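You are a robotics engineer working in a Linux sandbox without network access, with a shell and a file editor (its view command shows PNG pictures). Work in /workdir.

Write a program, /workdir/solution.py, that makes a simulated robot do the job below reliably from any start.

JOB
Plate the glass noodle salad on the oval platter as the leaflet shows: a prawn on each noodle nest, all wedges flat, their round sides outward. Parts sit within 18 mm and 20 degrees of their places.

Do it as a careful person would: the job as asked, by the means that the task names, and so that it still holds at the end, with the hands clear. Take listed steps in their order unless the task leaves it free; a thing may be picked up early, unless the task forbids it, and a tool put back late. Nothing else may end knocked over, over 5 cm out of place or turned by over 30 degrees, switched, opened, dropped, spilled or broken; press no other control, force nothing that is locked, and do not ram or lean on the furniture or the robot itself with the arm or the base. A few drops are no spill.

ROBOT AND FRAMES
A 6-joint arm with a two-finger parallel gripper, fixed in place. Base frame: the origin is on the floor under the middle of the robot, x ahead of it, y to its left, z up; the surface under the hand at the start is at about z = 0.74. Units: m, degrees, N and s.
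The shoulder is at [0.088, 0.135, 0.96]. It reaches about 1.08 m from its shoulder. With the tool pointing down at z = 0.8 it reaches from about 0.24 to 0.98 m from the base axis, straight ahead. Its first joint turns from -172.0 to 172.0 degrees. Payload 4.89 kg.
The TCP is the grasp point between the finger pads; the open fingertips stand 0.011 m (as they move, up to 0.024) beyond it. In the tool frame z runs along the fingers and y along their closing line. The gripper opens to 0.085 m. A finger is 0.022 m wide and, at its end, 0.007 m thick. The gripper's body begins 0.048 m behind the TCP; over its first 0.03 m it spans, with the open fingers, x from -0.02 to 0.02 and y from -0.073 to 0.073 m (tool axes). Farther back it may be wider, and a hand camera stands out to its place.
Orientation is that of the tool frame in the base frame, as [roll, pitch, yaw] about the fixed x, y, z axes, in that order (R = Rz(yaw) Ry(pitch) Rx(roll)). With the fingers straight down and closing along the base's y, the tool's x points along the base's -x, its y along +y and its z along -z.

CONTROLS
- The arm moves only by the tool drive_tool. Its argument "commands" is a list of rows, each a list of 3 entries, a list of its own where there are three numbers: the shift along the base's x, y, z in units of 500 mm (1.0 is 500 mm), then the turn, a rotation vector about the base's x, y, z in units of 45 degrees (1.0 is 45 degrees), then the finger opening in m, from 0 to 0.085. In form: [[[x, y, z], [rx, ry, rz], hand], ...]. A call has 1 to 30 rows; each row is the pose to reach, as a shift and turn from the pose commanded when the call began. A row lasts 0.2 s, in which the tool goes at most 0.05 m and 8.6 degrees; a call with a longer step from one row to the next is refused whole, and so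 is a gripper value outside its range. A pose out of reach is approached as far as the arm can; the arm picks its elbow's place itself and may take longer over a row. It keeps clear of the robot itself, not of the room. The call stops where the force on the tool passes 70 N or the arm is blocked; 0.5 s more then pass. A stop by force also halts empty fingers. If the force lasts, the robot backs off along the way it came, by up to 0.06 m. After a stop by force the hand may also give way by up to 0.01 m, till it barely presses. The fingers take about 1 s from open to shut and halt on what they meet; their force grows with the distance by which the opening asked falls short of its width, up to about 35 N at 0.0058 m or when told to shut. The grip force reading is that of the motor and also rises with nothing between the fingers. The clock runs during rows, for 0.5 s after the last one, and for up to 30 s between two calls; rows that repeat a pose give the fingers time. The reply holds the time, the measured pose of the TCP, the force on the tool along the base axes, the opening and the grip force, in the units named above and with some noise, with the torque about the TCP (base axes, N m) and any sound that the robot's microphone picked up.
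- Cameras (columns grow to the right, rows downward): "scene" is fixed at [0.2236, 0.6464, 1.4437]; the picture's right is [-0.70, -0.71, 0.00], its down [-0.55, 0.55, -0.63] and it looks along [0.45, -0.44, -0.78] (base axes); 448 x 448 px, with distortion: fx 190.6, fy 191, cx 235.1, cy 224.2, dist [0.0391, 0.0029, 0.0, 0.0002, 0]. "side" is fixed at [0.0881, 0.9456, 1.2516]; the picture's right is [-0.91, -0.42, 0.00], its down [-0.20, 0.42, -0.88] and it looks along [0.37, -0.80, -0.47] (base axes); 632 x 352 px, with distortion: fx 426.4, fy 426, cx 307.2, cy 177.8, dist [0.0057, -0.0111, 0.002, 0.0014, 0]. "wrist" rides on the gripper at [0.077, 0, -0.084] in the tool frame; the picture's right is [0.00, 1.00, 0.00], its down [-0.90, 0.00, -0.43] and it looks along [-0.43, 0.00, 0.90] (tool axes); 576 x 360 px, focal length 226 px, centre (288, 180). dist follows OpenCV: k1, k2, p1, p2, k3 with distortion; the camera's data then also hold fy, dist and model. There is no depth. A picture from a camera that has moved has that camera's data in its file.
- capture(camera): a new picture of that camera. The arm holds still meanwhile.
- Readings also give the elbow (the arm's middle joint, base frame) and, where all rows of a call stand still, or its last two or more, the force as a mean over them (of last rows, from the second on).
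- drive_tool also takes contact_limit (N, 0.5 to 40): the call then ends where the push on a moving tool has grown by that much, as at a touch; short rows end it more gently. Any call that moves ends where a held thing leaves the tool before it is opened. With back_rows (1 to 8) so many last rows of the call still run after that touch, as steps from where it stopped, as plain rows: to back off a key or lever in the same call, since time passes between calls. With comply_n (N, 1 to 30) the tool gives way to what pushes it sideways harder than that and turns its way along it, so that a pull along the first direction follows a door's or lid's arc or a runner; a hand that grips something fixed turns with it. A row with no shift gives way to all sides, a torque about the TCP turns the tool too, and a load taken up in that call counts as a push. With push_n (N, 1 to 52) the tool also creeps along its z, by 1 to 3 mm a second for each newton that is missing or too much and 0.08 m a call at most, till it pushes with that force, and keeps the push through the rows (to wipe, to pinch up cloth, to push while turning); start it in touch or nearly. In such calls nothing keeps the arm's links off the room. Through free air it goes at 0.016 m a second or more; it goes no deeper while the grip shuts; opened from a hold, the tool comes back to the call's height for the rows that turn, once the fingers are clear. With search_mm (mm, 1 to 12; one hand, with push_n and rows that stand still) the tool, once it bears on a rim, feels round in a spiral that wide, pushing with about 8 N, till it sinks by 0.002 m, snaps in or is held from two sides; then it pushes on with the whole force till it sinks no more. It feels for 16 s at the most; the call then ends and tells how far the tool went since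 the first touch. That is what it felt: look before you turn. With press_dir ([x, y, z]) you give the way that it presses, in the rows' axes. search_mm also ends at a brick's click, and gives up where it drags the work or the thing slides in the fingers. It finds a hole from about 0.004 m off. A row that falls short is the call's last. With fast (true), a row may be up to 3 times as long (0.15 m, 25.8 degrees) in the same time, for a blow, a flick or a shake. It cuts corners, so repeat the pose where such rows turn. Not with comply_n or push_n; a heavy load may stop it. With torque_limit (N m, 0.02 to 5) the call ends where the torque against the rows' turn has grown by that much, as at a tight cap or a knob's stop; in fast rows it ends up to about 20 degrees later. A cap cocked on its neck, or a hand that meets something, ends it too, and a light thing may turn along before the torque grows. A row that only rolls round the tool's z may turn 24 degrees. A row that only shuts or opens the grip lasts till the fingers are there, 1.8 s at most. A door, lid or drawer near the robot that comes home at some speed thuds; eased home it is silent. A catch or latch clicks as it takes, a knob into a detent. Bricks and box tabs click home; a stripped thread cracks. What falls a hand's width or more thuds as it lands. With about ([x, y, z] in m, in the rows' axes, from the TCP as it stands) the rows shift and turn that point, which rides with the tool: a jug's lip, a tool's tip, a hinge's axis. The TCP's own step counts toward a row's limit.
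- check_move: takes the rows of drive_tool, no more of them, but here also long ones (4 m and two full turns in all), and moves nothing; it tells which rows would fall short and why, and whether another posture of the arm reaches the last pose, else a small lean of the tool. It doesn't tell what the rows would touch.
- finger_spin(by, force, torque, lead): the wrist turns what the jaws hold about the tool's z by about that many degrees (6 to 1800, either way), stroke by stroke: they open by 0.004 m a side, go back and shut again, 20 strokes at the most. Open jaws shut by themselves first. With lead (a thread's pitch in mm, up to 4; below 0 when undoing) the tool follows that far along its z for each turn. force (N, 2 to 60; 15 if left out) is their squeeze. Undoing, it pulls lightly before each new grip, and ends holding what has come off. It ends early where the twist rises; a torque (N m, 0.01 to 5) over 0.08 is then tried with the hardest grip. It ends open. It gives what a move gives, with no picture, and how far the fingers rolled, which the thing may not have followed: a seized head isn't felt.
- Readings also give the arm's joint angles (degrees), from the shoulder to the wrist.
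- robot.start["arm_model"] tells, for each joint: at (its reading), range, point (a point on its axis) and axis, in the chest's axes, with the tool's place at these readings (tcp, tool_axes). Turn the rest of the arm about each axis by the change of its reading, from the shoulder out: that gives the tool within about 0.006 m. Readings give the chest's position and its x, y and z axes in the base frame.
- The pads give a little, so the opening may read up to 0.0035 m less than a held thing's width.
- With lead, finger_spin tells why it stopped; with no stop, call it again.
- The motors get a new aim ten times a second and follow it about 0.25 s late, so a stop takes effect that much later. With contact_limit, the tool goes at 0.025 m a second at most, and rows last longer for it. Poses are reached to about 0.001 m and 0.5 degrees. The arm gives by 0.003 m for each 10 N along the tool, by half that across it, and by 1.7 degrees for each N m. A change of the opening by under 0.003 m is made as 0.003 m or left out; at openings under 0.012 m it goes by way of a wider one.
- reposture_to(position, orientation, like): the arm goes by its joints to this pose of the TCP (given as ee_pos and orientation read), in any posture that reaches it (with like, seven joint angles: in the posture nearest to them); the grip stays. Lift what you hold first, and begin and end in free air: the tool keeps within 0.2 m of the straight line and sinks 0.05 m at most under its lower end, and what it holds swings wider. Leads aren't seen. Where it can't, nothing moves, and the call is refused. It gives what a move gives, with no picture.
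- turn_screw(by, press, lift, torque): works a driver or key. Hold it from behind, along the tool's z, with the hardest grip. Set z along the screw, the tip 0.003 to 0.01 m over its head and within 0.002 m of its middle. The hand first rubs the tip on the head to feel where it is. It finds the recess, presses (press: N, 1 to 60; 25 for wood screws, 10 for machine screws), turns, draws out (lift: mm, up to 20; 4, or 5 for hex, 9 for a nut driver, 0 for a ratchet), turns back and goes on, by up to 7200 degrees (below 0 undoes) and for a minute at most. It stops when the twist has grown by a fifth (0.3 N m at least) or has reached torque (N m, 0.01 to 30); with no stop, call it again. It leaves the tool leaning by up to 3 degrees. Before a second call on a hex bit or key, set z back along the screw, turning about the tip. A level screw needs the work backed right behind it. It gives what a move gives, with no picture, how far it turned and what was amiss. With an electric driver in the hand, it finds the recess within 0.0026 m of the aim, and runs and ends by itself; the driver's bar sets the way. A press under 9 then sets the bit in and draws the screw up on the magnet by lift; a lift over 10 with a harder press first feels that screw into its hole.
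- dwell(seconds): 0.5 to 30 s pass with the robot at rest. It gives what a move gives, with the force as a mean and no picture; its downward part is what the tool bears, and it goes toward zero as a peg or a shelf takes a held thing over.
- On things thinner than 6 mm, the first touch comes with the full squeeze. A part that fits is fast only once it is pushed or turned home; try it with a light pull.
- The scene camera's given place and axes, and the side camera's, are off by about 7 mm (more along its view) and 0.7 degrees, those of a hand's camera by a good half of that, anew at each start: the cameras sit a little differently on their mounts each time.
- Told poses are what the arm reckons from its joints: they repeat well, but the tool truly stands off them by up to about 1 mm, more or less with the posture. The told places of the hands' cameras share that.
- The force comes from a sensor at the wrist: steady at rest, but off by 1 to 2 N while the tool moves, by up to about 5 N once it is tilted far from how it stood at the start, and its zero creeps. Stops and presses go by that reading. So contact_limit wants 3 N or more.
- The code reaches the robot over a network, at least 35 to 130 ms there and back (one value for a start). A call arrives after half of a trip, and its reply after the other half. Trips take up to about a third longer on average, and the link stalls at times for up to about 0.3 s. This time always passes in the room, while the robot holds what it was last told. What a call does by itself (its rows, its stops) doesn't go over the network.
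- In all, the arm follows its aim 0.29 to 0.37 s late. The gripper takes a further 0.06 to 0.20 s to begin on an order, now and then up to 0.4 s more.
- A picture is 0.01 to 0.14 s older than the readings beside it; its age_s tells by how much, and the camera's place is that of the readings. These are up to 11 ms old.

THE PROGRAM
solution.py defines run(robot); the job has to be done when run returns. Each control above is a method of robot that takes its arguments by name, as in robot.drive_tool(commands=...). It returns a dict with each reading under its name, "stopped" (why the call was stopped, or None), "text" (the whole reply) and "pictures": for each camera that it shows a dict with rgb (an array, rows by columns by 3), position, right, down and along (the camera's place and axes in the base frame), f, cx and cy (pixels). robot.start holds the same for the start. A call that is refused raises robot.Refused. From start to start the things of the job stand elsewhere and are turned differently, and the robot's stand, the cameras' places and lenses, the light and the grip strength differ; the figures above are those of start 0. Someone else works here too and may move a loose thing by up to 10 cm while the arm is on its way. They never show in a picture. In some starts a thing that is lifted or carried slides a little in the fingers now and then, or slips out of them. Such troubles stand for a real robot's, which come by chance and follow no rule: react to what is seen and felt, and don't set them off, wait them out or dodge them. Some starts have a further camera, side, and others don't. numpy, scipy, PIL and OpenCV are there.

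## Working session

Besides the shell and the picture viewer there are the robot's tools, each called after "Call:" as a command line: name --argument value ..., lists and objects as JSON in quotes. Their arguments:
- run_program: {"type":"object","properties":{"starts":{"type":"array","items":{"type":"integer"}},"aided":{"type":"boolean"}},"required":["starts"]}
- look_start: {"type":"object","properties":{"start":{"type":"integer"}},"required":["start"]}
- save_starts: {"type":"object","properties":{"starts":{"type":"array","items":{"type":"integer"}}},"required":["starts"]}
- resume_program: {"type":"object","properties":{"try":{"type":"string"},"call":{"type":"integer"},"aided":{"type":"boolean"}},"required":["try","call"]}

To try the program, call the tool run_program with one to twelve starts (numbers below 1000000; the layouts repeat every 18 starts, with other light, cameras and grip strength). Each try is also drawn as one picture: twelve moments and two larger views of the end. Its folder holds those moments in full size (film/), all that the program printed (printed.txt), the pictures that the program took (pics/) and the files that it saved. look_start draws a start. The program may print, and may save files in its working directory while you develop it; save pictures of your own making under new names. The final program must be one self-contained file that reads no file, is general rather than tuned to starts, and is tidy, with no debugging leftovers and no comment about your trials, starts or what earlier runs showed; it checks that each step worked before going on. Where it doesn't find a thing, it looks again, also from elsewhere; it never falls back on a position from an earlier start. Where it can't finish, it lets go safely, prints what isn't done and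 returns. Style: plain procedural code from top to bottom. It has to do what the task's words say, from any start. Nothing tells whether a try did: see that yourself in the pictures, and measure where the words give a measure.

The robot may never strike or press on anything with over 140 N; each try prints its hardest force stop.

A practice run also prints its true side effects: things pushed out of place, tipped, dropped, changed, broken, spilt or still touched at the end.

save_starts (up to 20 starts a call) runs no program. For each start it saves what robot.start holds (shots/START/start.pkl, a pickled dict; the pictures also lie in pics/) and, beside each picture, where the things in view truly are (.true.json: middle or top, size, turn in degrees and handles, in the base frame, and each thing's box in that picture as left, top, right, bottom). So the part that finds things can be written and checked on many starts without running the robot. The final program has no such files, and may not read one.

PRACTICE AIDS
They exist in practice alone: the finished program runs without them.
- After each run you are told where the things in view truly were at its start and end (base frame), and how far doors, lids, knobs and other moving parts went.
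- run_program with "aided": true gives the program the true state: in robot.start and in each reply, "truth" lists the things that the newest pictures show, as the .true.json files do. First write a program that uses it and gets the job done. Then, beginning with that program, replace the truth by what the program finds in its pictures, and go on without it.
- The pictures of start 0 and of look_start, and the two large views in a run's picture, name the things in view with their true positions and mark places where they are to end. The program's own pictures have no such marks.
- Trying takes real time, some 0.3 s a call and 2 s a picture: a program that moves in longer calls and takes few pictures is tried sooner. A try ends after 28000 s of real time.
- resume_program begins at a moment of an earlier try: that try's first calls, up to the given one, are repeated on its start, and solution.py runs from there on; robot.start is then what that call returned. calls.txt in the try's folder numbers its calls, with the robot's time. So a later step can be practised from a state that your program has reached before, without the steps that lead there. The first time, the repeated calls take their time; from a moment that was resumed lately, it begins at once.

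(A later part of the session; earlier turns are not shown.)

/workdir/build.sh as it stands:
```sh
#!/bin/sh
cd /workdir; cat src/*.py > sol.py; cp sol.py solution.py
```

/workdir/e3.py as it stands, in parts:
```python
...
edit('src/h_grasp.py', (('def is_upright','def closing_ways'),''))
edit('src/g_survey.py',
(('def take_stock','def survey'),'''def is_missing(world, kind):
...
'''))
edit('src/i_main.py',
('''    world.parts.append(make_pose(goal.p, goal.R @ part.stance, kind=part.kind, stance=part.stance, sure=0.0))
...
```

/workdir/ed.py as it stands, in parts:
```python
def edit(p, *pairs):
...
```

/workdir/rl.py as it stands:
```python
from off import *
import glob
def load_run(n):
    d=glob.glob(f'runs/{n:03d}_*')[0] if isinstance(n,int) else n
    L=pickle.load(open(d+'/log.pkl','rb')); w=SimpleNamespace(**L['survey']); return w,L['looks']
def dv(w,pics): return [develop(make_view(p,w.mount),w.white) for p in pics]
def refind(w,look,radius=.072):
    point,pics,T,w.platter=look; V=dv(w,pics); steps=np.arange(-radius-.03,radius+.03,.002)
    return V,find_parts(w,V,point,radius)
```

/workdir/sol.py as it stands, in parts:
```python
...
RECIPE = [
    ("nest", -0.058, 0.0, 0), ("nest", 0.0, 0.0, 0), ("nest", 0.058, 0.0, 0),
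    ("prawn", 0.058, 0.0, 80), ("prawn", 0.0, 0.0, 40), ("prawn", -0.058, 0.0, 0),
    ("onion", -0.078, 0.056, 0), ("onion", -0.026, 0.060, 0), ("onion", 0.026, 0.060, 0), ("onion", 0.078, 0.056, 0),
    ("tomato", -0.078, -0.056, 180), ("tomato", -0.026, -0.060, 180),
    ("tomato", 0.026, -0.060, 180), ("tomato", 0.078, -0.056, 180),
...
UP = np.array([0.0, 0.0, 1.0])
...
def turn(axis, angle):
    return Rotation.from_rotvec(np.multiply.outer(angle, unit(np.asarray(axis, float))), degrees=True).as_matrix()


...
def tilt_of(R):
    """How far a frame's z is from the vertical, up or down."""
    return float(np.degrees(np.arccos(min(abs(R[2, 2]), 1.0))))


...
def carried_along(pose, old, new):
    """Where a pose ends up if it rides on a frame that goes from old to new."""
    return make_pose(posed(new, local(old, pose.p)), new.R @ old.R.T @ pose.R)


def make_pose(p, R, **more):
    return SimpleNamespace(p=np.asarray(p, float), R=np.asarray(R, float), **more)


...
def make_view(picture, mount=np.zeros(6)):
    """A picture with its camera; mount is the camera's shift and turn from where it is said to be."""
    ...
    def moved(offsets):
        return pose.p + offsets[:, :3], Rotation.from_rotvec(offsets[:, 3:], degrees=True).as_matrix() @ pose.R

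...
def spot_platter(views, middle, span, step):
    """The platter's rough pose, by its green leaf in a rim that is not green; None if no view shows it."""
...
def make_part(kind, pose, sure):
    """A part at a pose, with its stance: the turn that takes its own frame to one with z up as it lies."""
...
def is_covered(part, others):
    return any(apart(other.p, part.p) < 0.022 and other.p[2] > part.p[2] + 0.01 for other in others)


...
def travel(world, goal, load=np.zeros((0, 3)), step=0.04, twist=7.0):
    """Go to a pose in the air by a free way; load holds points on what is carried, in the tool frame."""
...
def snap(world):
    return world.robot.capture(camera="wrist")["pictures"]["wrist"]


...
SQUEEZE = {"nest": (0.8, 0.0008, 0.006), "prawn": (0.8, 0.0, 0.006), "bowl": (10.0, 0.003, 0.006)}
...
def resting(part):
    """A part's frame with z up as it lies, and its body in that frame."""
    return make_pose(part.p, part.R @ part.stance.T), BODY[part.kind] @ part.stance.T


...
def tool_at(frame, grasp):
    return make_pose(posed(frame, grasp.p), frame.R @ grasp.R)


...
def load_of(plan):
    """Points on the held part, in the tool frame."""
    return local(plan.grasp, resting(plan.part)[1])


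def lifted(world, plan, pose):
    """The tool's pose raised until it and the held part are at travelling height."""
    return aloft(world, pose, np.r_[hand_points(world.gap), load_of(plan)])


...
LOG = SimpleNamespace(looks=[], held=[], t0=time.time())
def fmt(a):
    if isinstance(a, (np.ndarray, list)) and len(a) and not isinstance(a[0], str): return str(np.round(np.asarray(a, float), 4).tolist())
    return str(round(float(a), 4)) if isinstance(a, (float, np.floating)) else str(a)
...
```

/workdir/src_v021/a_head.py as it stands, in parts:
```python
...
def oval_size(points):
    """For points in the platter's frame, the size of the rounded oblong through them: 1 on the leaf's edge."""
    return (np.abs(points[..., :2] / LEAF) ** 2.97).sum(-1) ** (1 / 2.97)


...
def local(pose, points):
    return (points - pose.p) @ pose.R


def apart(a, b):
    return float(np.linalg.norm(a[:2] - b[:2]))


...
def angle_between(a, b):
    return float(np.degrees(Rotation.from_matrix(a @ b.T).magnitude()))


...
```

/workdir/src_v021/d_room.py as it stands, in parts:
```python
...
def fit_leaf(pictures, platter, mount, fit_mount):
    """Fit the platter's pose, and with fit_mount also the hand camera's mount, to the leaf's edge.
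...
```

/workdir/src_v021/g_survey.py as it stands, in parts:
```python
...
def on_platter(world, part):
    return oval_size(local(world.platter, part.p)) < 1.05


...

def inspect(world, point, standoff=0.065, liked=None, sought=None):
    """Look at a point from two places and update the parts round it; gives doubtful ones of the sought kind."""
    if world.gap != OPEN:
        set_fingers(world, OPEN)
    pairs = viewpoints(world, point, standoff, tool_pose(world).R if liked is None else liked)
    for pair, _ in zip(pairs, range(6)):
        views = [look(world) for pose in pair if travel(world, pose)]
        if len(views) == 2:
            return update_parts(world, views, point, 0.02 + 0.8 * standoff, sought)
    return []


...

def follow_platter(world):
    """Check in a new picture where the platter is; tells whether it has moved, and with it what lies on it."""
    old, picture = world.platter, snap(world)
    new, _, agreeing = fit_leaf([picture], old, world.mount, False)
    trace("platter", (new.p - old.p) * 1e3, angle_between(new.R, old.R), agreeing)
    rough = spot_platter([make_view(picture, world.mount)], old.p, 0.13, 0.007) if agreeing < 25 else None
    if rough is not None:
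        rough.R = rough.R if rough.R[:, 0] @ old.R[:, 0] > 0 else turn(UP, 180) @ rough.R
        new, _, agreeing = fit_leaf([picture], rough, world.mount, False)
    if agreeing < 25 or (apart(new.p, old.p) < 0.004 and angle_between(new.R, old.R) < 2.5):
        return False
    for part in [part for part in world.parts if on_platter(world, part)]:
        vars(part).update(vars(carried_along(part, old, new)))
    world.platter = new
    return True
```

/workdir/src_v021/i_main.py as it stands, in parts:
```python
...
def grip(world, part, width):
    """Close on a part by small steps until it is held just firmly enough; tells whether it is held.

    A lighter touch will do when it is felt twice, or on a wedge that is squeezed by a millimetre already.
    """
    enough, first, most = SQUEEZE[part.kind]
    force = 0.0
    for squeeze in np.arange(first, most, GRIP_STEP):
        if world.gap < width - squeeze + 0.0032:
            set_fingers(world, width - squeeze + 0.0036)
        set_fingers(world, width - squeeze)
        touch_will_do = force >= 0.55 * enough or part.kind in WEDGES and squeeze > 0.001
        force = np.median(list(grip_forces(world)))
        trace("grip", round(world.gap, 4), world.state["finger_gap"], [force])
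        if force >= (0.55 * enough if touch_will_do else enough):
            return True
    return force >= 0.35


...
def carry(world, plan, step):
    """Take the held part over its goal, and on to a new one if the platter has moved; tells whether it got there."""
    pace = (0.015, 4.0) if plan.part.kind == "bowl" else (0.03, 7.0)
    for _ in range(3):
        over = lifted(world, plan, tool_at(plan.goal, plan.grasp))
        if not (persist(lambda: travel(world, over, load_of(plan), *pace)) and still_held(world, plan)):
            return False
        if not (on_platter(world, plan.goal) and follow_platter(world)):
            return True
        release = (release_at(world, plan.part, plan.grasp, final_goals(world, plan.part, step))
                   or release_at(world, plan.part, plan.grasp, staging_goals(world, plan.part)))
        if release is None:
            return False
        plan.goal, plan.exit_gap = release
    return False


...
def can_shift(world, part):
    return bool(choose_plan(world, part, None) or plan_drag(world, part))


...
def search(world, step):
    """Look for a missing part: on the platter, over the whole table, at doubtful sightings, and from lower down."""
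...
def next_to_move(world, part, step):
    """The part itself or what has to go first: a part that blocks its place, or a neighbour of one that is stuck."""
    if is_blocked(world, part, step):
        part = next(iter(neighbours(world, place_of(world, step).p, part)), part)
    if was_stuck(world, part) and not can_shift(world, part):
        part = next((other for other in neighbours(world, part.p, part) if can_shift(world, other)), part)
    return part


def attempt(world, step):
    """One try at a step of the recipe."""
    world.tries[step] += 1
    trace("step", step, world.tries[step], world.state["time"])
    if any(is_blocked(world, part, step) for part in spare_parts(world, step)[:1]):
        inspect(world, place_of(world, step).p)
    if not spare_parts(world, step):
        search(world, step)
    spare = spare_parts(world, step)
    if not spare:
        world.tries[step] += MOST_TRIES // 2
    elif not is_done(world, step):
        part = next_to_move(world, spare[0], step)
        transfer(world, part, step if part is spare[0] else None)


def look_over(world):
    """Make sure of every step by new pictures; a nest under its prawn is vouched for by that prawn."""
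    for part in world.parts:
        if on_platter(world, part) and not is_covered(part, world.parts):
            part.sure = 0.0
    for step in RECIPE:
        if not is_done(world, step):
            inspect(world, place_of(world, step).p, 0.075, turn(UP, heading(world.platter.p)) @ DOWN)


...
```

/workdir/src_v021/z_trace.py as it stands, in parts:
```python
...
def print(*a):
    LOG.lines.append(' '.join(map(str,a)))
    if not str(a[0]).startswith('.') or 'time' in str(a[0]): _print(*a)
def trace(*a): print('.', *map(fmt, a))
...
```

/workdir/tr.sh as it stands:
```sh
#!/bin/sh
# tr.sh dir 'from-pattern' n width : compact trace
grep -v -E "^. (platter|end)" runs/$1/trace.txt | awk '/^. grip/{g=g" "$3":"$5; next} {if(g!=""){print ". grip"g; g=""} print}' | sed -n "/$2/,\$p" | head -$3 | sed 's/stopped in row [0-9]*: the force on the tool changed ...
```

```bash
cd /workdir && for d in 023_start159 023_start142 023_start150 020_start128; do echo == $d; ./tr.sh $d "step" 400 200 | grep -B7 -A1 "did not"; done
```

```text
== 023_start159
. plan nest c1.7 width 0.0518 entry 0.0648 lean 13 rel [-0.0, 0.0, 0.0127] goal [0.5343, 0.0668, 0.7597] 
. down None [-0.0172, 0.0763, -0.0738] [0.7, 0.2, 0.5]
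. grip 0.051:[1.0]
. held nest None f0.6 []
. way [[-130, 417, 90], [58, 0, 86]]
. held nest 0.24 f0.0 []
. placed [0.0, -0.1, 0.3994] None [0.2, 0.3, 0.8] 0.1
The nest did not get to its place.
. look5 nest[595, 73, 759] y0 t0 s1.63 | nest[647, 76, 764] y-7 t8 s1.96
== 023_start142
. step ('nest', 0.0, 0.0, 0) 1 133.4
. look2 nest[292, -332, 758] y-1 t14 s1.81
. plan nest c1.7 width 0.0518 entry 0.0648 lean 14 rel [-0.0, 0.0, 0.0127] goal [0.432, 0.1365, 0.7591] 
. down None [0.4231, -0.8178, -0.237] [-0.7, -0.2, 0.4]
. grip 0.051:[0.4] 0.0506:[1.4]
. held nest 0.78 f0.1 []
. placed [0.0, 0.1, -0.5376] None [-1.0, -0.3, 0.2] 0.0
The nest did not come up.
. look3 nest[292, -331, 758] y-1 t14 s1.74
== 023_start150
. step ('tomato', 0.078, -0.056, 180) 1 743.0
. look26 tomato[635, 528, 755] y-115 t18 s1.85
. plan tomato c1.3 width 0.0250 entry 0.0380 lean 18 rel [0.0005, -0.0001, 0.0197] goal [0.4156, 0.1534, 0.753] 
. down None [0.1369, -0.2736, 0.1418] [1.0, -1.3, 1.0]
. grip 0.0246:[0.9]
. held tomato 0.02 f0.2 []
. placed [0.1, -0.1, -0.2842] None [0.7, -1.4, 1.1] 0.0
The tomato did not come up.
. look27 tomato[637, 528, 755] y-115 t20 s1.80
== 020_start128
. step ('nest', -0.058, 0.0, 0) 1 67.2
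. look0 nest[337, -143, 761] y1 t19 s1.56
. plan nest c3.9 width 0.0518 entry 0.0648 lean 8 rel [0.008, -0.0021, 0.0145] goal [0.5109, 0.1425, 0.7595] 
. down None [-0.2061, -0.8597, 0.3116] [0.4, -0.3, 0.1]
. grip 0.051:[0.2] 0.0506:[1.2]
. held nest 0.11 f0.1 []
. placed [0.2, -0.3, 0.4957] None [0.4, 0.4, 0.2] 0.0
The nest did not come up.
. look1 nest[336, -144, 762] y1 t20 s1.65
```

```bash
cd /workdir && python3 - <<'E'
import glob,re,collections
import numpy as np
# stats: per pick: kind, tilt, last grip force, held forces, outcome
rows=[]
for d in sorted(glob.glob('runs/02[0-3]_*')+glob.glob('runs/019_*')):
    try: T=open(d+'/trace.txt').read().split('\n')
    except FileNotFoundError: continue
    cur=None; look=''
    for l in T:
        if l.startswith('. look'): look=l
        if l.startswith('. plan'):
            m=re.search(r'look\d+ (\w+)\[.*?\] y\S+ t(\d+)',look)
            cur=dict(d=d[5:],kind=l.split()[2],tilt=int(m.group(2)) if m else -1,lean=int(re.search(r'lean (\d+)',l).group(1)),width=float(re.search(r'width (\S+)',l).group(1)),g=[],h=[],out='ok'); rows.append(cur)
        if cur is None: continue
        if l.startswith('. grip'): cur['g'].append((float(l.split()[2]),float(l.split()[4].strip('[]'))))
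        if l.startswith('. held'): cur['h'].append(float(re.search(r' f(\S+)',l).group(1)))
        if 'did not come' in l: cur['out']='notup'
        if 'did not get' in l: cur['out']='lost'
        if 'DROP' in l: cur['out']='forced'
print(len(rows))
for k in ('nest','prawn','onion','tomato','lime','bowl'):
    R=[r for r in rows if r['kind']==k and r['g']]
    for name,sel in (('flat',[r for r in R if r['tilt']<5]),('tilted',[r for r in R if r['tilt']>=5])):
        if sel: print(k,name,len(sel),collections.Counter(r['out'] for r in sel),'grip',np.percentile([r['g'][-1][1] for r in sel],[5,50,95]).round(1),'held',np.percentile([np.mean(r['h']) for r in sel if r['h']],[5,50,95]).round(1))
for r in rows:
    if r['out'] in('notup','lost') or r['tilt']>=5: print(r['d'],r['kind'],r['tilt'],r['lean'],r['width'],r['g'][-2:],r['h'],r['out'])
E
```

```text
422
nest flat 62 Counter({'ok': 61, 'notup': 1}) grip [0.7 1.1 1.6] held [0.6 0.9 1.5]
nest tilted 16 Counter({'ok': 13, 'notup': 2, 'lost': 1}) grip [0.8 1.2 1.8] held [0.1 1.3 1.7]
prawn flat 66 Counter({'ok': 66}) grip [0.6 0.9 1.8] held [0.5 0.9 1.6]
prawn tilted 11 Counter({'ok': 8, 'notup': 3}) grip [0.  0.8 1.2] held [0.5 0.8 1.4]
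onion flat 91 Counter({'ok': 91}) grip [0.8 1.5 2.2] held [0.7 1.5 2.4]
onion tilted 5 Counter({'ok': 5}) grip [0.8 1.2 2. ] held [0.7 1.  1.8]
tomato flat 91 Counter({'ok': 91}) grip [0.7 1.1 1.4] held [0.6 1.  1.5]
tomato tilted 6 Counter({'ok': 5, 'notup': 1}) grip [0.9 1.  1.3] held [0.4 1.  1.3]
lime flat 47 Counter({'ok': 46, 'lost': 1}) grip [0.8 1.3 2. ] held [0.7 1.4 2. ]
lime tilted 2 Counter({'ok': 2}) grip [1.  1.5 2. ] held [1.1 1.6 2.1]
bowl flat 21 Counter({'ok': 19, 'lost': 2}) grip [15.9 17.7 20.5] held [16.  17.6 20.2]
bowl tilted 4 Counter({'ok': 3, 'lost': 1}) grip [16.3 17.5 19.8] held [16.  17.2 19.6]
019_start108 prawn 27 27 0.0398 [(0.0386, 0.4), (0.0382, 0.9)] [0.9, 0.7] ok
019_start108 lime 29 29 0.019 [(0.0186, 0.6), (0.0182, 2.1)] [2.0, 2.3] ok
019_start112 nest 16 16 0.052 [(0.0512, 0.6), (0.0508, 1.7)] [1.7, 1.1] ok
019_start114 prawn 26 26 0.0393 [(0.0377, 0.0), (0.0373, 0.8)] [0.8, 1.0] ok
019_start114 onion 15 15 0.021 [(0.0206, 1.0)] [0.9, 1.0] ok
019_start114 tomato 18 18 0.025 [(0.0246, 1.2)] [1.0, 0.8] ok
019_start116 tomato 19 19 0.025 [(0.0242, 0.4), (0.0238, 1.1)] [1.6, 1.2] ok
019_start116 bowl 23 23 0.05 [(0.047, 20.2)] [20.2, 19.8] ok
019_start117 nest 0 0 0.052 [(0.0512, 0.7), (0.0508, 0.7)] [0.1] notup
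019_start117 lime 0 0 0.019 [(0.0186, 0.1), (0.0182, 1.3)] [1.6, 1.2] lost
019_start120 tomato 24 24 0.025 [(0.0242, 0.5), (0.0238, 0.9)] [1.4, 1.0] ok
019_start123 nest 18 18 0.052 [(0.0512, 0.6), (0.0508, 1.8)] [1.6, 1.7] ok
019_start123 nest 18 18 0.0518 [(0.051, 1.5)] [2.0, 1.9] ok
019_start123 prawn 18 18 0.0398 [(0.039, 0.1), (0.0386, 1.0)] [1.0, 0.5] ok
019_start123 bowl 0 0 0.05 [(0.047, 17.3)] [17.5, 17.7] lost
019_start125 nest 25 25 0.0518 [(0.051, 0.6), (0.0506, 1.8)] [1.3, 1.3] ok
019_start125 nest 18 18 0.052 [(0.0508, 0.1), (0.0504, 1.1)] [1.2, 0.8] ok
019_start125 onion 14 14 0.021 [(0.0202, 0.0), (0.0198, 2.0)] [1.7, 2.0] ok
019_start125 onion 18 21 0.046 [(0.0456, 0.6), (0.0452, 0.7)] [0.7, 0.7] ok
019_start125 tomato 15 15 0.025 [(0.0246, 0.1), (0.0242, 0.9)] [1.1, 1.2] ok
019_start125 lime 90 0 0.038 [(0.0368, 0.0), (0.0364, 0.9)] [0.9, 1.1] ok
019_start125 bowl 17 17 0.05 [(0.047, 17.2)] [17.1, 16.9] ok
020_start128 nest 19 8 0.0518 [(0.051, 0.2), (0.0506, 1.2)] [0.1] notup
020_start128 prawn 23 23 0.0377 [(0.0377, 0.8)] [0.5, 0.5] ok
020_start136 onion 15 15 0.021 [(0.0206, 0.4), (0.0202, 2.0)] [1.2, 2.1] ok
020_start137 nest 13 13 0.0518 [(0.051, 0.3), (0.0506, 0.9)] [2.0, 1.3] ok
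020_start137 bowl 0 0 0.0498 [(0.0468, 20.5)] [20.6, 0.1] lost
020_start137 prawn 63 44 0.0407 [(0.0355, 0.0), (0.0351, 0.1)] [] notup
020_start137 prawn 60 44 0.0407 [(0.0355, 0.0), (0.0351, 0.1)] [] notup
020_start137 prawn 58 30 0.0377 [(0.0325, 0.1), (0.0321, 0.0)] [] notup
020_start140 nest 14 14 0.0518 [(0.051, 0.8)] [0.5, 0.8] ok
020_start140 nest 15 16 0.052 [(0.05, 0.6), (0.0496, 1.6)] [0.9, 1.7] ok
020_start142 nest 14 14 0.0518 [(0.051, 1.5)] [1.1, 1.7] ok
020_start142 prawn 19 19 0.0397 [(0.0377, 0.1), (0.0373, 0.8)] [0.9, 1.0] ok
020_start142 bowl 24 29 0.0498 [(0.0468, 16.2)] [15.8] lost
023_start137 nest 13 13 0.0518 [(0.051, 0.1), (0.0506, 0.9)] [1.4, 1.9] ok
023_start142 nest 14 14 0.0518 [(0.051, 0.4), (0.0506, 1.4)] [0.1] notup
023_start142 nest 14 14 0.0518 [(0.0502, 0.4), (0.0498, 1.1)] [1.2, 1.3] ok
023_start142 prawn 16 16 0.0396 [(0.038, 0.1), (0.0376, 0.8)] [0.4, 0.7] ok
023_start142 bowl 20 21 0.05 [(0.047, 17.8)] [17.5, 17.2] ok
023_start150 prawn 25 25 0.0397 [(0.0369, 0.3), (0.0365, 1.3)] [1.6, 1.6] ok
023_start150 onion 13 13 0.021 [(0.0206, 1.2)] [0.8, 0.9] ok
023_start150 tomato 18 18 0.025 [(0.0246, 0.9)] [0.2] notup
023_start150 tomato 17 17 0.025 [(0.0242, 0.6), (0.0238, 1.3)] [1.0, 0.6] ok
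023_start155 nest 14 14 0.0518 [(0.051, 0.1), (0.0506, 1.3)] [1.2, 1.0] ok
023_start159 nest 14 14 0.052 [(0.0512, 0.8)] [1.1, 0.9] ok
023_start159 nest 13 13 0.0518 [(0.051, 1.0)] [0.6, 0.0] lost
023_start159 prawn 19 19 0.0398 [(0.0386, 0.6), (0.0382, 0.6)] [0.6, 0.7] ok
```

```bash
cd /workdir && grep -n -m22 -E "^\. (step|look|platter|placed|way|calibrated|held|short)" runs/023_start139/trace.txt | cut -c1-200; cat t46.py; ls runs/023_start139/pics | head -40; grep -n capture runs/023_start139/calls.txt | sed -n 17,32p
```

```text
1:. short stopped in row 15: the force on the tool changed by as much as was asked; the commanded pose now lies on the row's line, as far along as the tool got [0.5082, 0.1166, 0.7702] [0.1, -0.4, -0.
3:. calibrated [0.5082, 0.1165, 0.7461] 90.9557 [4.9714, -0.5623, 3.283, -3.4046, -0.1295, 0.8523] 799 [5.2781, 0.0387, 0.069]
4:. calibrated [0.5082, 0.1165, 0.7461] 91.1281 [4.3778, -1.1447, 3.0046, -1.6556, -2.8893, 3.7542] 1414 [5.3279, 0.036, 0.0654]
7:. step ('nest', -0.058, 0.0, 0) 1 66.7
8:. look0 nest[455, -125, 763] y0 t0 s1.88
13:. held nest None f0.4 []
14:. way [[240, -58, 85], [-58, 0, 85]]
15:. held nest None f0.4 []
16:. platter [0.1092, 1.0927, 0.0] 0.1187 83
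17:. placed [0.3332, -0.1251, 0.2] None [-0.5, 0.2, -0.5] 0.5
18:. look1 nest[509, 175, 759] y0 t0 s1.54
19:. step ('nest', 0.0, 0.0, 0) 1 133.9
20:. look2 nest[544, -246, 763] y0 t0 s1.77
27:. held nest None f1.6 []
28:. way [[363, 29, 85], [0, 0, 86]]
29:. held nest None f1.4 []
30:. platter [-50.6231, 39.3005, 0.0] 14.7782 11
31:. way [[40, 48, 86], [0, 0, 86]]
32:. held nest None f1.3 []
33:. platter [-0.19, 0.4908, 0.0] 0.2052 67
34:. short stopped in row 10: the force on the tool changed by as much as was asked; the commanded pose now lies on the row's line, as far along as the tool got [0.4598, 0.1561, 0.7926] [0.1, -0.2, -1
35:. placed [-0.1444, 0.4309, 20.2] stopped in row 10: the force on the tool changed by as much as was asked; the commanded pose now lies on the row's line, as far along as the tool got [0.1, -0.2, -1
# crops of looks at a given point: python t46.py dir i,j,k x,y,z [size]
from rl import *
w,L=load_run('runs/'+sys.argv[1]); ims=[]; size=float(sys.argv[4]) if len(sys.argv)>4 else .1
P=np.array(eval(sys.argv[3]))/1000
for i in map(int,sys.argv[2].split(',')):
    for v in dv(w,L[i][1]):
        im=crop(v,P,None,size,200); cv2.putText(im,f'{i}',(3,14),0,.45,(255,255,255)); ims.append(im)
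cv2.imwrite('pics/a.png',mont(ims,6))
000_scene.json
000_scene.png
000_side.json
000_side.png
000_wrist.json
000_wrist.png
004_wrist.json
004_wrist.png
006_wrist.json
006_wrist.png
008_wrist.json
008_wrist.png
011_wrist.json
011_wrist.png
013_wrist.json
013_wrist.png
016_wrist.json
016_wrist.png
018_wrist.json
018_wrist.png
021_wrist.json
021_wrist.png
023_wrist.json
023_wrist.png
025_wrist.json
025_wrist.png
037_wrist.json
037_wrist.png
040_wrist.json
040_wrist.png
044_wrist.json
044_wrist.png
047_wrist.json
047_wrist.png
051_wrist.json
051_wrist.png
054_wrist.json
054_wrist.png
057_wrist.json
057_wrist.png
48:48 61.4 s capture
51:51 64.0 s capture
54:54 66.8 s capture
59:59 99.5 s capture
62:62 100.7 s capture
81:81 123.3 s capture
88:88 132.8 s capture
91:91 134.0 s capture
96:96 138.1 s capture
99:99 139.3 s capture
125:125 170.4 s capture
128:128 172.2 s capture
135:135 179.9 s capture
138:138 181.2 s capture
143:143 186.0 s capture
146:146 187.2 s capture
```

```bash
cd /workdir && python3 - <<'E'
import cv2,numpy as np
ims=[]
for n in (81,88,91,125,128,138):
    im=cv2.imread(f'runs/023_start139/pics/{n:03d}_wrist.png')
    if im is None: print(n,'none'); im=np.zeros((360,576,3),np.uint8)
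    cv2.putText(im,str(n),(5,20),0,.7,(255,255,255),2); ims.append(im)
cv2.imwrite('pics/a.png',np.vstack([np.hstack(ims[:3]),np.hstack(ims[3:])]))
E
sed -n 78,92p runs/023_start139/calls.txt | cut -c1-150
```

```text
81 none
88 none
91 none
125 none
128 none
138 none
78 120.3 s dwell
79 120.4 s check_move
80 123.2 s drive_tool
81 123.3 s capture
82 127.4 s drive_tool
83 128.4 s drive_tool
84 130.3 s drive_tool
85 131.6 s drive_tool
86 131.6 s check_move
87 132.7 s drive_tool
88 132.8 s capture
89 132.9 s check_move
90 133.9 s drive_tool
91 134.0 s capture
92 135.1 s check_move[ WARN:0@0.007] global loadsave.cpp:275 findDecoder imread_('runs/023_start139/pics/081_wrist.png'): can't open/read file: check file path/integrity
[ WARN:0@0.007] global loadsave.cpp:275 findDecoder imread_('runs/023_start139/pics/088_wrist.png'): can't open/read file: check file path/integrity
[ WARN:0@0.007] global loadsave.cpp:275 findDecoder imread_('runs/023_start139/pics/091_wrist.png'): can't open/read file: check file path/integrity
[ WARN:0@0.007] global loadsave.cpp:275 findDecoder imread_('runs/023_start139/pics/125_wrist.png'): can't open/read file: check file path/integrity
[ WARN:0@0.007] global loadsave.cpp:275 findDecoder imread_('runs/023_start139/pics/128_wrist.png'): can't open/read file: check file path/integrity
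[ WARN:0@0.007] global loadsave.cpp:275 findDecoder imread_('runs/023_start139/pics/138_wrist.png'): can't open/read file: check file path/integrity
```

View /workdir/pics/a.png

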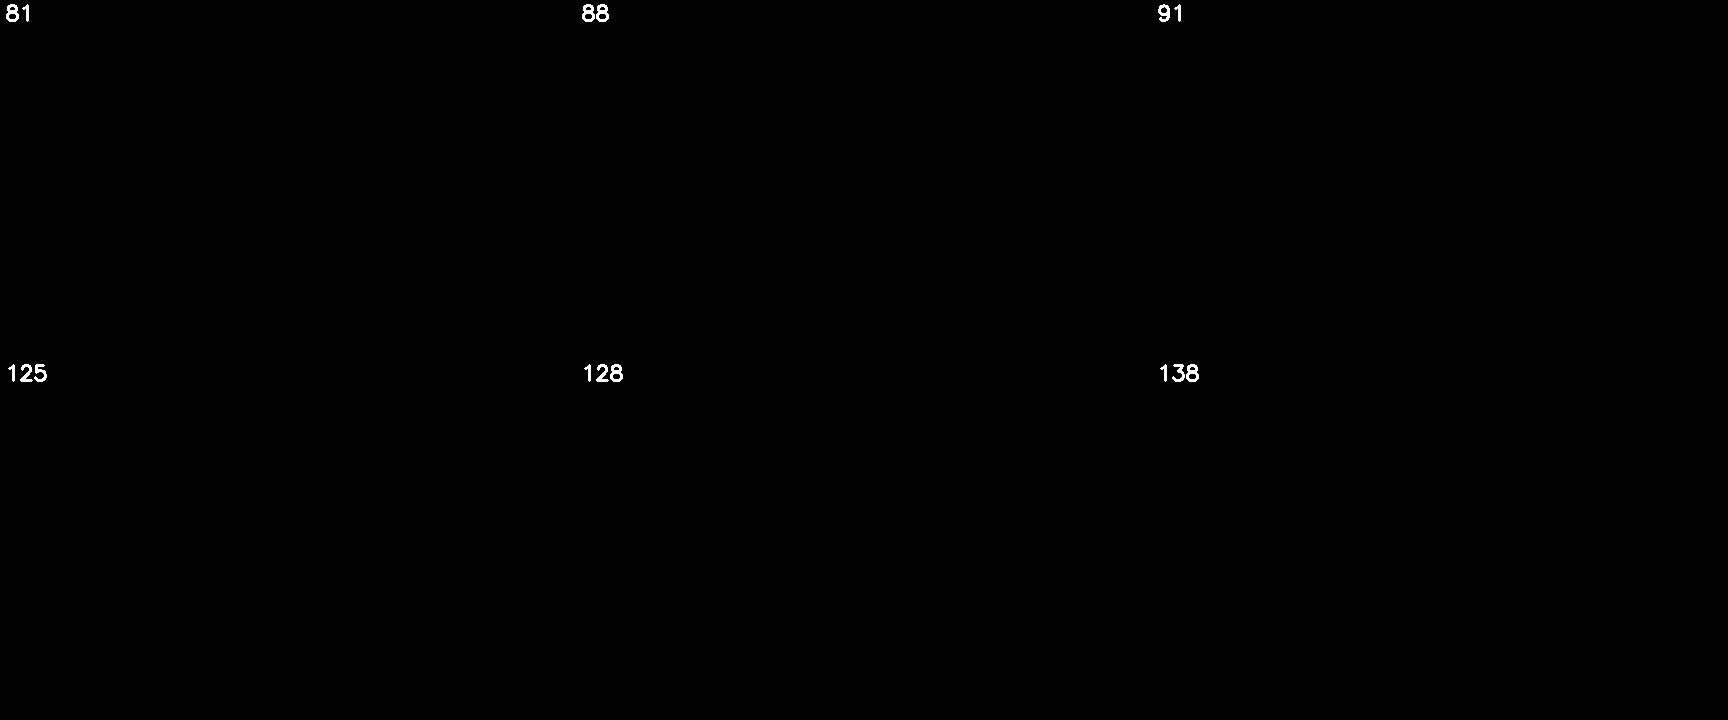

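```bash
cd /workdir && python3 - <<'E'
import cv2,numpy as np,glob
calls=[l.split() for l in open('runs/023_start139/calls.txt') if 'capture' in l]
files=sorted(glob.glob('runs/023_start139/pics/*_wrist.png'),key=lambda f:int(f.split('/')[-1].split('_')[0]))[1:]
print(len(calls),len(files))
ims=[]
for c,f in zip(calls,files):
    if int(c[0]) in (81,88,91,125,128,138):
        im=cv2.imread(f); cv2.putText(im,c[1]+' s',(5,20),0,.7,(255,255,255),2); ims.append(im)
cv2.imwrite('pics/a.png',np.vstack([np.hstack(ims[:3]),np.hstack(ims[3:])]))
E
```

```text
165 165
```

View /workdir/pics/a.png

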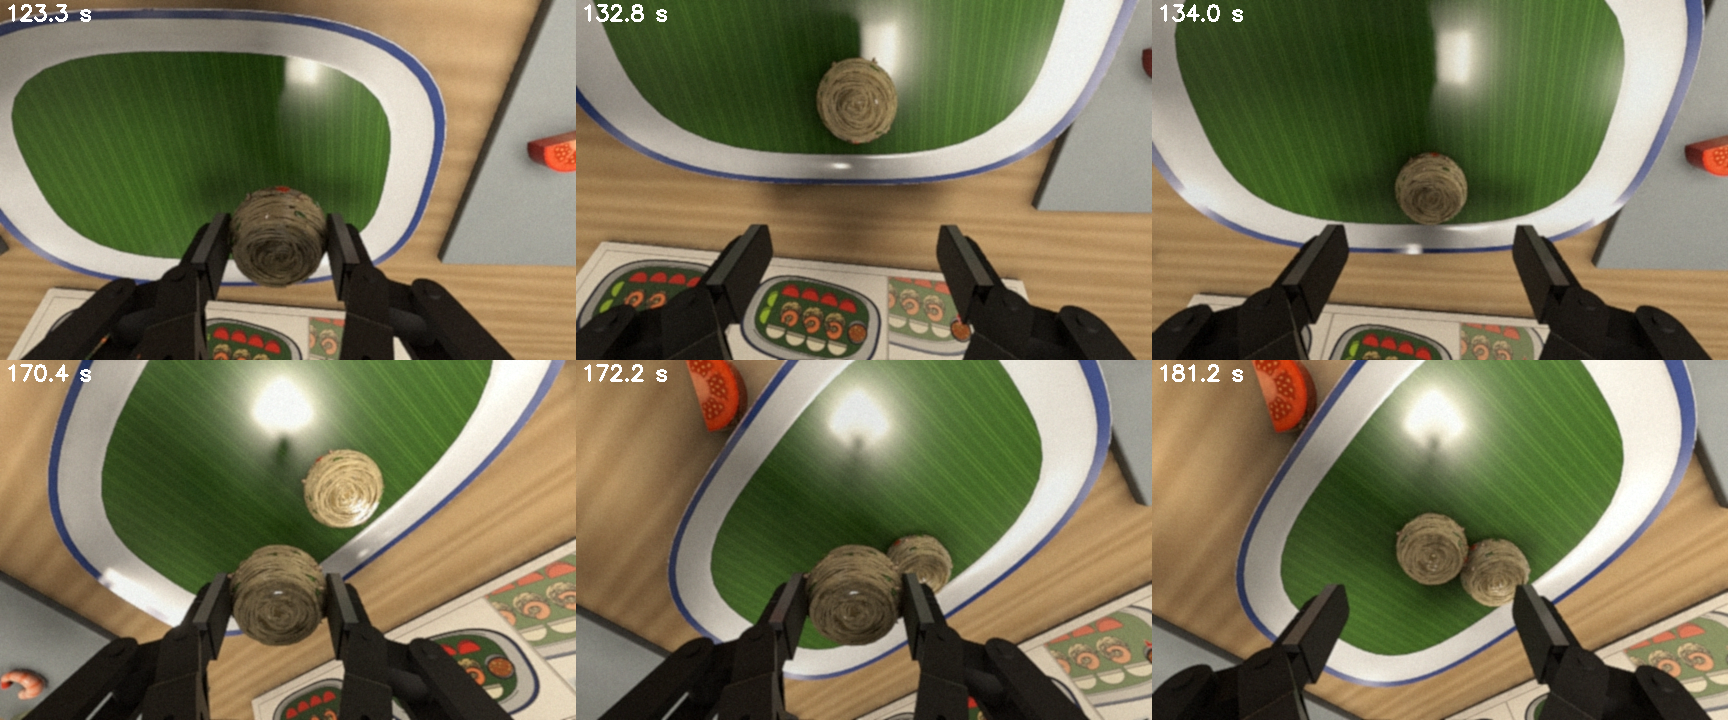

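```bash
cd /workdir && export OMP_NUM_THREADS=1 OPENBLAS_NUM_THREADS=1 && cat rl.py && cat > t53.py <<'E'
# platter check on the logged looks at the platter
from rl import *
import glob,time
out=[]
for d in sys.argv[1:]:
    w,L=load_run(d); res=[]; t0=time.time()
    for i,(point,pics,truth,platter) in enumerate(L):
        if oval_size(local(platter,point))<1.05:
            new,_,n=fit_leaf(pics,platter,w.mount,False)
            res.append((i,apart(new.p,platter.p)*1e3,angle_between(new.R,platter.R),n))
    r=np.array(res)
    print(d,len(r),'shift max %.1f med %.1f | turn max %.2f | agreeing min %d med %d | %.2f s'%(r[:,1].max(),np.median(r[:,1]),r[:,2].max(),r[:,3].min(),np.median(r[:,3]),(time.time()-t0)/len(r)),[tuple(np.round(x,1)) for x in r if x[1]>2 or x[2]>1.2 or x[3]<30])
E
python3 t53.py runs/023_* runs/020_*
```

```text
from off import *
import glob
def load_run(n):
    d=glob.glob(f'runs/{n:03d}_*')[0] if isinstance(n,int) else n
    L=pickle.load(open(d+'/log.pkl','rb')); w=SimpleNamespace(**L['survey']); return w,L['looks']
def dv(w,pics): return [develop(make_view(p,w.mount),w.white) for p in pics]
def refind(w,look,radius=.072):
    point,pics,T,w.platter=look; V=dv(w,pics); steps=np.arange(-radius-.03,radius+.03,.002)
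    return V,find_parts(w,V,point,radius)
runs/023_start137 25 shift max 0.7 med 0.2 | turn max 0.32 | agreeing min 89 med 138 | 0.01 s []
runs/023_start139 40 shift max 62.0 med 0.3 | turn max 0.72 | agreeing min 2 med 122 | 0.01 s [(np.float64(1.0), np.float64(62.0), np.float64(0.1), np.float64(2.0))]
runs/023_start142 24 shift max 0.8 med 0.4 | turn max 0.13 | agreeing min 91 med 142 | 0.01 s []
runs/023_start150 25 shift max 0.7 med 0.3 | turn max 0.42 | agreeing min 86 med 143 | 0.01 s []
runs/023_start155 24 shift max 0.5 med 0.3 | turn max 0.28 | agreeing min 82 med 136 | 0.01 s []
runs/023_start159 27 shift max 0.8 med 0.2 | turn max 0.16 | agreeing min 86 med 148 | 0.01 s []
runs/020_start127 24 shift max 1.1 med 0.6 | turn max 0.39 | agreeing min 89 med 142 | 0.01 s []
runs/020_start128 26 shift max 0.8 med 0.5 | turn max 0.26 | agreeing min 79 med 146 | 0.01 s []
runs/020_start131 25 shift max 0.6 med 0.3 | turn max 0.12 | agreeing min 90 med 147 | 0.01 s []
runs/020_start133 24 shift max 1.6 med 0.4 | turn max 0.27 | agreeing min 87 med 136 | 0.01 s []
runs/020_start136 23 shift max 0.7 med 0.4 | turn max 0.32 | agreeing min 96 med 143 | 0.01 s []
runs/020_start137 68 shift max 0.7 med 0.3 | turn max 0.26 | agreeing min 91 med 134 | 0.01 s []
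runs/020_start139 40 shift max 1.6 med 1.0 | turn max 0.70 | agreeing min 70 med 135 | 0.01 s []
runs/020_start140 25 shift max 0.8 med 0.4 | turn max 0.44 | agreeing min 64 med 136 | 0.01 s []
runs/020_start142 42 shift max 0.7 med 0.2 | turn max 0.24 | agreeing min 89 med 146 | 0.01 s []
```

```bash
cd /workdir && grep -E "^\. (step|look|platter|placed|calibrated|short|plan)|^[A-Z]" runs/020_start139/trace.txt | cut -c1-150 | head -48
```

```text
. short stopped in row 15: the force on the tool changed by as much as was asked; the commanded pose now lies on the row's line, as far along as the t
. calibrated [0.5081, 0.1166, 0.7459] 90.4147 [5.5115, -1.2354, 3.1583, -1.6633, 4.2962, -6.9099] 800
. step ('nest', -0.058, 0.0, 0) 1 68.1
. look0 nest[455, -125, 763] y0 t0 s1.67
. plan nest cost 1.7 width 0.0520 entry 0.0650 snug False lean 0 rel [-0.0, 0.0, 0.0126] goal [0.5077, 0.1746, 0.7594] 
. platter [-0.8517, -0.8839, 0.0] 0.0121 81
. placed [0.0833, 0.6203, 0.9] None [-0.5, 0.1, -0.1] 1.1
. look1 nest[510, 174, 759] y0 t0 s1.43 | lime[427, 157, 755] y87 t90 s0.88
. step ('nest', 0.0, 0.0, 0) 1 130.8
. look2 nest[545, -245, 763] y0 t0 s1.65
. plan nest cost 1.7 width 0.0520 entry 0.0650 snug False lean 0 rel [-0.0, 0.0, 0.0126] goal [0.5081, 0.1166, 0.7594] 
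. platter [-0.0782, -0.3054, 0.0] 0.1192 73
. placed [0.8635, -0.6813, 0.4] None [-0.4, 0.3, -0.8] 1.0
. look3 nest[510, 117, 759] y0 t0 s1.47 | nest[512, 176, 759] y0 t0 s1.65
. step ('nest', 0.058, 0.0, 0) 1 177.9
. look4 nest[605, -350, 753] y0 t0 s1.51
. plan nest cost 1.7 width 0.0518 entry 0.0648 snug False lean 0 rel [-0.0, 0.0, 0.0127] goal [0.5086, 0.0586, 0.7594] 
. platter [0.9081, -0.265, 0.0] 0.3916 58
. placed [0.5436, -0.1828, 0.7] None [0.4, -0.8, -0.5] 1.5
. look5 nest[508, 57, 759] y0 t0 s1.43 | nest[511, 116, 759] y0 t0 s1.72
. step ('prawn', 0.058, 0.0, 80) 1 218.9
. look6 prawn[434, -210, 757] y-89 t0 s1.64
. plan prawn cost 2.1 width 0.0398 entry 0.0528 snug False lean 0 rel [-0.0005, 0.0006, 0.0178] goal [0.5084, 0.058, 0.7789] 
. platter [0.36, 0.1515, 0.0] 0.1188 82
. placed [-0.0951, 0.4458, 0.0533] None [-0.4, 0.2, 0.0] 1.3
. look7 prawn[507, 59, 779] y-11 t0 s1.70 | nest[509, 116, 759] y0 t0 s1.52
. step ('prawn', 0.0, 0.0, 40) 1 274.0
. look8 prawn[503, -359, 747] y-56 t0 s1.35 | lime[465, -285, 756] y-107 t0 s1.95
. plan prawn cost 2.1 width 0.0398 entry 0.0528 snug False lean 0 rel [-0.0005, 0.0006, 0.0178] goal [0.5087, 0.1162, 0.7789] 
. platter [-0.1533, 0.0646, 0.0] 0.2093 85
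. placed [0.3382, 0.4157, -0.0467] None [0.3, 0.1, -0.3] 0.5
. look9 prawn[509, 116, 779] y-51 t0 s1.67 | nest[511, 174, 759] y0 t0 s1.71 | prawn[507, 59, 779] y-11 t0 s1.73 | prawn[506, 43, 753] y-17 t0F s0.80
. step ('prawn', -0.058, 0.0, 0) 1 329.2
Looking for another prawn.
. look10 nest[510, 177, 759] y0 t0 s1.55 | prawn[508, 116, 779] y-53 t0 s1.61 | nest[506, 102, 759] y0 t0 s0.70
. look11 nest[512, 169, 759] y0 t0 s1.22 | prawn[508, 116, 779] y-48 t0 s1.45
. look12 nest[510, 175, 759] y0 t0 s1.52 | prawn[507, 116, 779] y-49 t0 s1.51
. look13 prawn[509, 116, 779] y-46 t0 s1.51 | prawn[507, 59, 779] y-14 t0 s1.79 | nest[510, 176, 759] y0 t0 s1.69
. look14 prawn[511, 116, 753] y25 t0 s0.79 | prawn[509, 117, 779] y-50 t0 s1.70 | nest[512, 175, 759] y0 t0 s1.81 | prawn[507, 59, 779] y-14 t0 s1.76
. look15 prawn[508, 59, 779] y-9 t0 s1.62 | prawn[512, 64, 753] y3 t0 s0.81
. look16 prawn[508, 59, 779] y-11 t0 s1.65 | prawn[511, 65, 753] y5 t0 s0.76 | nest[508, 113, 759] y0 t0 s1.39
. look17 bowl[392, -349, 752] y0 t0 s1.88
. look18 
. look19 prawn[264, -8, 747] y148 t0 s1.55 | tomato[330, 167, 746] y-42 t0 s1.39
. look20 prawn[264, -8, 747] y148 t0 s1.23
. plan prawn cost 6.1 width 0.0398 entry 0.0528 snug False lean 24 rel [-0.0057, 0.0006, 0.0203] goal [0.5089, 0.1756, 0.7789] 
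. platter [0.522, 0.064, 0.0] 0.121 82
. placed [-0.0623, -0.5504, 0.5533] None [-0.2, -2.2, -0.6] 1.1
```

```bash
cd /workdir && cat > /tmp/e.py <<'E'
import sys; sys.path.insert(0,'/workdir')
from ed import edit
s=open('src/g_survey.py').read()
i=s.index('def follow_platter'); s=s[:i].rstrip()+'\n\n\n'
new='''def doubt_plated(world):
    """Put the parts on the platter in doubt, and give them; a covered one is vouched for by what lies on it."""
    plated = [part for part in world.parts if on_platter(world, part)]
    for part in plated:
        part.sure *= is_covered(part, plated)
    return plated


def follow_platter(world, pictures):
    """Check in new pictures where the platter is; tells whether it has moved.

    What was set on it may then have gone along or not, and is in doubt at both places.
    """
    old = world.platter
    new, _, agreeing = fit_leaf(pictures, old, world.mount, False)
    trace("platter", (new.p - old.p) * 1e3, angle_between(new.R, old.R), agreeing)
    views = [make_view(picture, world.mount) for picture in pictures]
    rough = spot_platter(views, old.p, 0.13, 0.007) if agreeing < 25 * len(views) else None
    if rough is not None:
        rough.R = rough.R if rough.R[:, 0] @ old.R[:, 0] > 0 else turn(UP, 180) @ rough.R
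        new, _, agreeing = fit_leaf(pictures, rough, world.mount, False)
    if agreeing < 25 * len(views) or (apart(new.p, old.p) < 0.004 and angle_between(new.R, old.R) < 2.5):
        return False
    trace("PLATTER MOVED", (new.p - old.p) * 1e3, angle_between(new.R, old.R), agreeing)
    world.parts += [make_part(part.kind, carried_along(part, old, new), part.sure) for part in doubt_plated(world)]
    world.platter = new
    return True


'''
s=s.replace('def inspect(world',new+'def inspect(world')
s=s.replace('''        if len(views) == 2:
            return update_parts''','''        if len(views) == 2:
            if on_platter(world, make_pose(point, np.eye(3))):
                follow_platter(world, [view.picture for view in views])
            return update_parts''')
s+='''def settle_doubts(world):
    """Look at each part that is in doubt, unless the look at a neighbour has settled that."""
    for part in list(world.parts):
        if part.sure == 0 and any(part is other for other in world.parts) and not is_covered(part, world.parts):
            inspect(world, part.p)


'''
open('src/g_survey.py','w').write(s)
edit('src/i_main.py',
 ('follow_platter(world)):','follow_platter(world, [snap(world)])):'),
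 ('''    for part in world.parts:
        if on_platter(world, part) and not is_covered(part, world.parts):
            part.sure = 0.0
    for step in RECIPE:''','''    doubt_plated(world)
    for step in RECIPE:'''),
 ('"""Make sure of every step by new pictures; a nest under its prawn is vouched for by that prawn."""','"""Make sure of every step by new pictures."""'),
 ('''                attempt(world, step)
''','''                attempt(world, step)
                settle_doubts(world)
'''),
 ('''    """The part itself or what has to go first: a part that blocks its place, or a neighbour of one that is stuck."""''',
  '''    """The part itself or what has to go first: one that blocks its place, hems it in or lies on it."""'''),
 ('''if can_shift(world, other)), part)
    return part
''','''if can_shift(world, other)), part)
    return next((other for other in world.parts if is_covered(part, [other])), part)
'''),
 ('''    A lighter touch will do when it is felt twice, or on a wedge that is squeezed by a millimetre already.
    """
    enough, first, most = SQUEEZE[part.kind]
''','''    A lighter touch will do when it is felt twice, or on a wedge that is squeezed by a millimetre already.
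    On a part that lies aslant the first touch may be that of one finger alone, so it does not count.
    """
    enough, first, most = SQUEEZE[part.kind]
    aslant = tilt_of(resting(part)[0].R) > 5
'''),
 ('''        if force >= (0.55 * enough if touch_will_do else enough):''','''        if touch_will_do and force >= 0.55 * enough or not aslant and force >= enough:'''),
)
E
python3 /tmp/e.py && ./build.sh && tail -c 900 src/g_survey.py && python3 -c "import ast;ast.parse(open('/workdir/sol.py').read())" && grep -n "on_platter" src/*.py
```

```text
ake_pose(point, np.eye(3))):
                follow_platter(world, [view.picture for view in views])
            return update_parts(world, views, point, 0.02 + 0.8 * standoff, sought)
    return []


def hunt(world, kind, points, standoff, liked=None):
    """Look at one point after another, and closely at doubtful sightings, while a part of that kind is missing."""
    for point in points:
        for hint in inspect(world, point, standoff, liked, kind)[:2] if is_missing(world, kind) else ():
            if is_missing(world, kind):
                inspect(world, hint.p, sought=kind)


def settle_doubts(world):
    """Look at each part that is in doubt, unless the look at a neighbour has settled that."""
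    for part in list(world.parts):
        if part.sure == 0 and any(part is other for other in world.parts) and not is_covered(part, world.parts):
            inspect(world, part.p)


src/f_arm.py:112:    plated = np.reshape([part.p[:2] for part in world.parts if on_platter(world, part)], (-1, 2))
src/g_survey.py:83:    world.parts = [part for part in world.parts if on_platter(world, part) or not is_upright(part)]
src/g_survey.py:112:def on_platter(world, part):
src/g_survey.py:183:    plated = [part for part in world.parts if on_platter(world, part)]
src/g_survey.py:218:            if on_platter(world, make_pose(point, np.eye(3))):
src/i_main.py:110:        if not (on_platter(world, plan.goal) and follow_platter(world, [snap(world)])):
src/i_main.py:188:    world.staged = [] if on_platter(world, goal) else world.staged[-5:] + [goal.p]
src/z_trace.py:25:    print(f". plan {part.kind} cost {plan.cost:.1f} width {plan.grasp.width:.4f} entry {plan.entry_gap:.4f} snug {plan.snug} lean {tilt_of(plan.pick.R):.0f} rel {fmt(plan.grasp.p)} goal {fmt(plan.goal.p)} {'' if on_platter(LOG.world, plan.goal) else 'STAGE'}")
```

```bash
cd /workdir && python3 - <<'E'
import re
for f in ('f_arm','g_survey','i_main','z_trace'):
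    p=f'src/{f}.py'; s=open(p).read()
    s=s.replace('def on_platter(world, part):\n    return oval_size(local(world.platter, part.p)) < 1.05','def on_platter(world, point):\n    return oval_size(local(world.platter, point)) < 1.05')
    s=s.replace('on_platter(world, make_pose(point, np.eye(3)))','on_platter(world, point)')
    s=s.replace('on_platter(world, part)','on_platter(world, part.p)').replace('on_platter(world, plan.goal)','on_platter(world, plan.goal.p)').replace('on_platter(world, goal)','on_platter(world, goal.p)').replace('on_platter(LOG.world, plan.goal)','on_platter(LOG.world, plan.goal.p)')
    open(p,'w').write(s)
E
grep -n "on_platter" src/*.py exp/*.py | cut -c1-170
cat > exp/shove.py <<'E'


# emulate a moved platter by shifting the belief
_carry = carry
SH = SimpleNamespace(n=0, rng=np.random.default_rng(int(time.time() * 1e3) % 2 ** 31))
def shove(world, dist, riders):
    old = world.platter
    a = SH.rng.uniform(0, 360)
    new = make_pose(old.p + dist * turn(UP, a)[:, 0], turn(UP, SH.rng.uniform(-15, 15)) @ old.R)
    print('. SHOVE', fmt(local(old, new.p)), riders)
    if riders:
        for part in [q for q in world.parts if on_platter(world, q.p)]:
            vars(part).update(vars(carried_along(part, old, new)))
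    world.platter = new
    return old, new
def carry(world, plan, step):
    SH.n += 1
    if SH.n == 9:
        old, new = shove(world, SH.rng.uniform(.015, .05), True)
        plan.goal = make_pose(**vars(carried_along(plan.goal, old, new)), cost=0)
    ok = _carry(world, plan, step)
    if ok and SH.n == 1:
        old, new = shove(world, SH.rng.uniform(.06, .1), False)
        plan.goal = make_pose(**vars(carried_along(plan.goal, old, new)), cost=0)
        travel(world, lifted(world, plan, tool_at(plan.goal, plan.grasp)), load_of(plan))
    return ok
E
./build.sh && cat sol.py exp/shove.py > solution.py
```

```text
src/f_arm.py:112:    plated = np.reshape([part.p[:2] for part in world.parts if on_platter(world, part.p)], (-1, 2))
src/g_survey.py:83:    world.parts = [part for part in world.parts if on_platter(world, part.p) or not is_upright(part)]
src/g_survey.py:112:def on_platter(world, point):
src/g_survey.py:183:    plated = [part for part in world.parts if on_platter(world, part.p)]
src/g_survey.py:218:            if on_platter(world, point):
src/i_main.py:110:        if not (on_platter(world, plan.goal.p) and follow_platter(world, [snap(world)])):
src/i_main.py:188:    world.staged = [] if on_platter(world, goal.p) else world.staged[-5:] + [goal.p]
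src/z_trace.py:25:    print(f". plan {part.kind} cost {plan.cost:.1f} width {plan.grasp.width:.4f} entry {plan.entry_gap:.4f} snug {plan.snug} lean {tilt_of(plan.pick.R):
exp/drag.py:9:    hard=[p for p in world.parts if p.kind in WEDGES and not on_platter(world,p)]
exp/focus.py:8:        spare=[p for p in world.parts if p.kind==kind and apart(p.p,np.array([x,y]))>.012 and not on_platter(world,p)]
exp/focus_lime.py:8:        spare=[p for p in world.parts if p.kind==kind and apart(p.p,np.array([x,y]))>.012 and not on_platter(world,p)]
```

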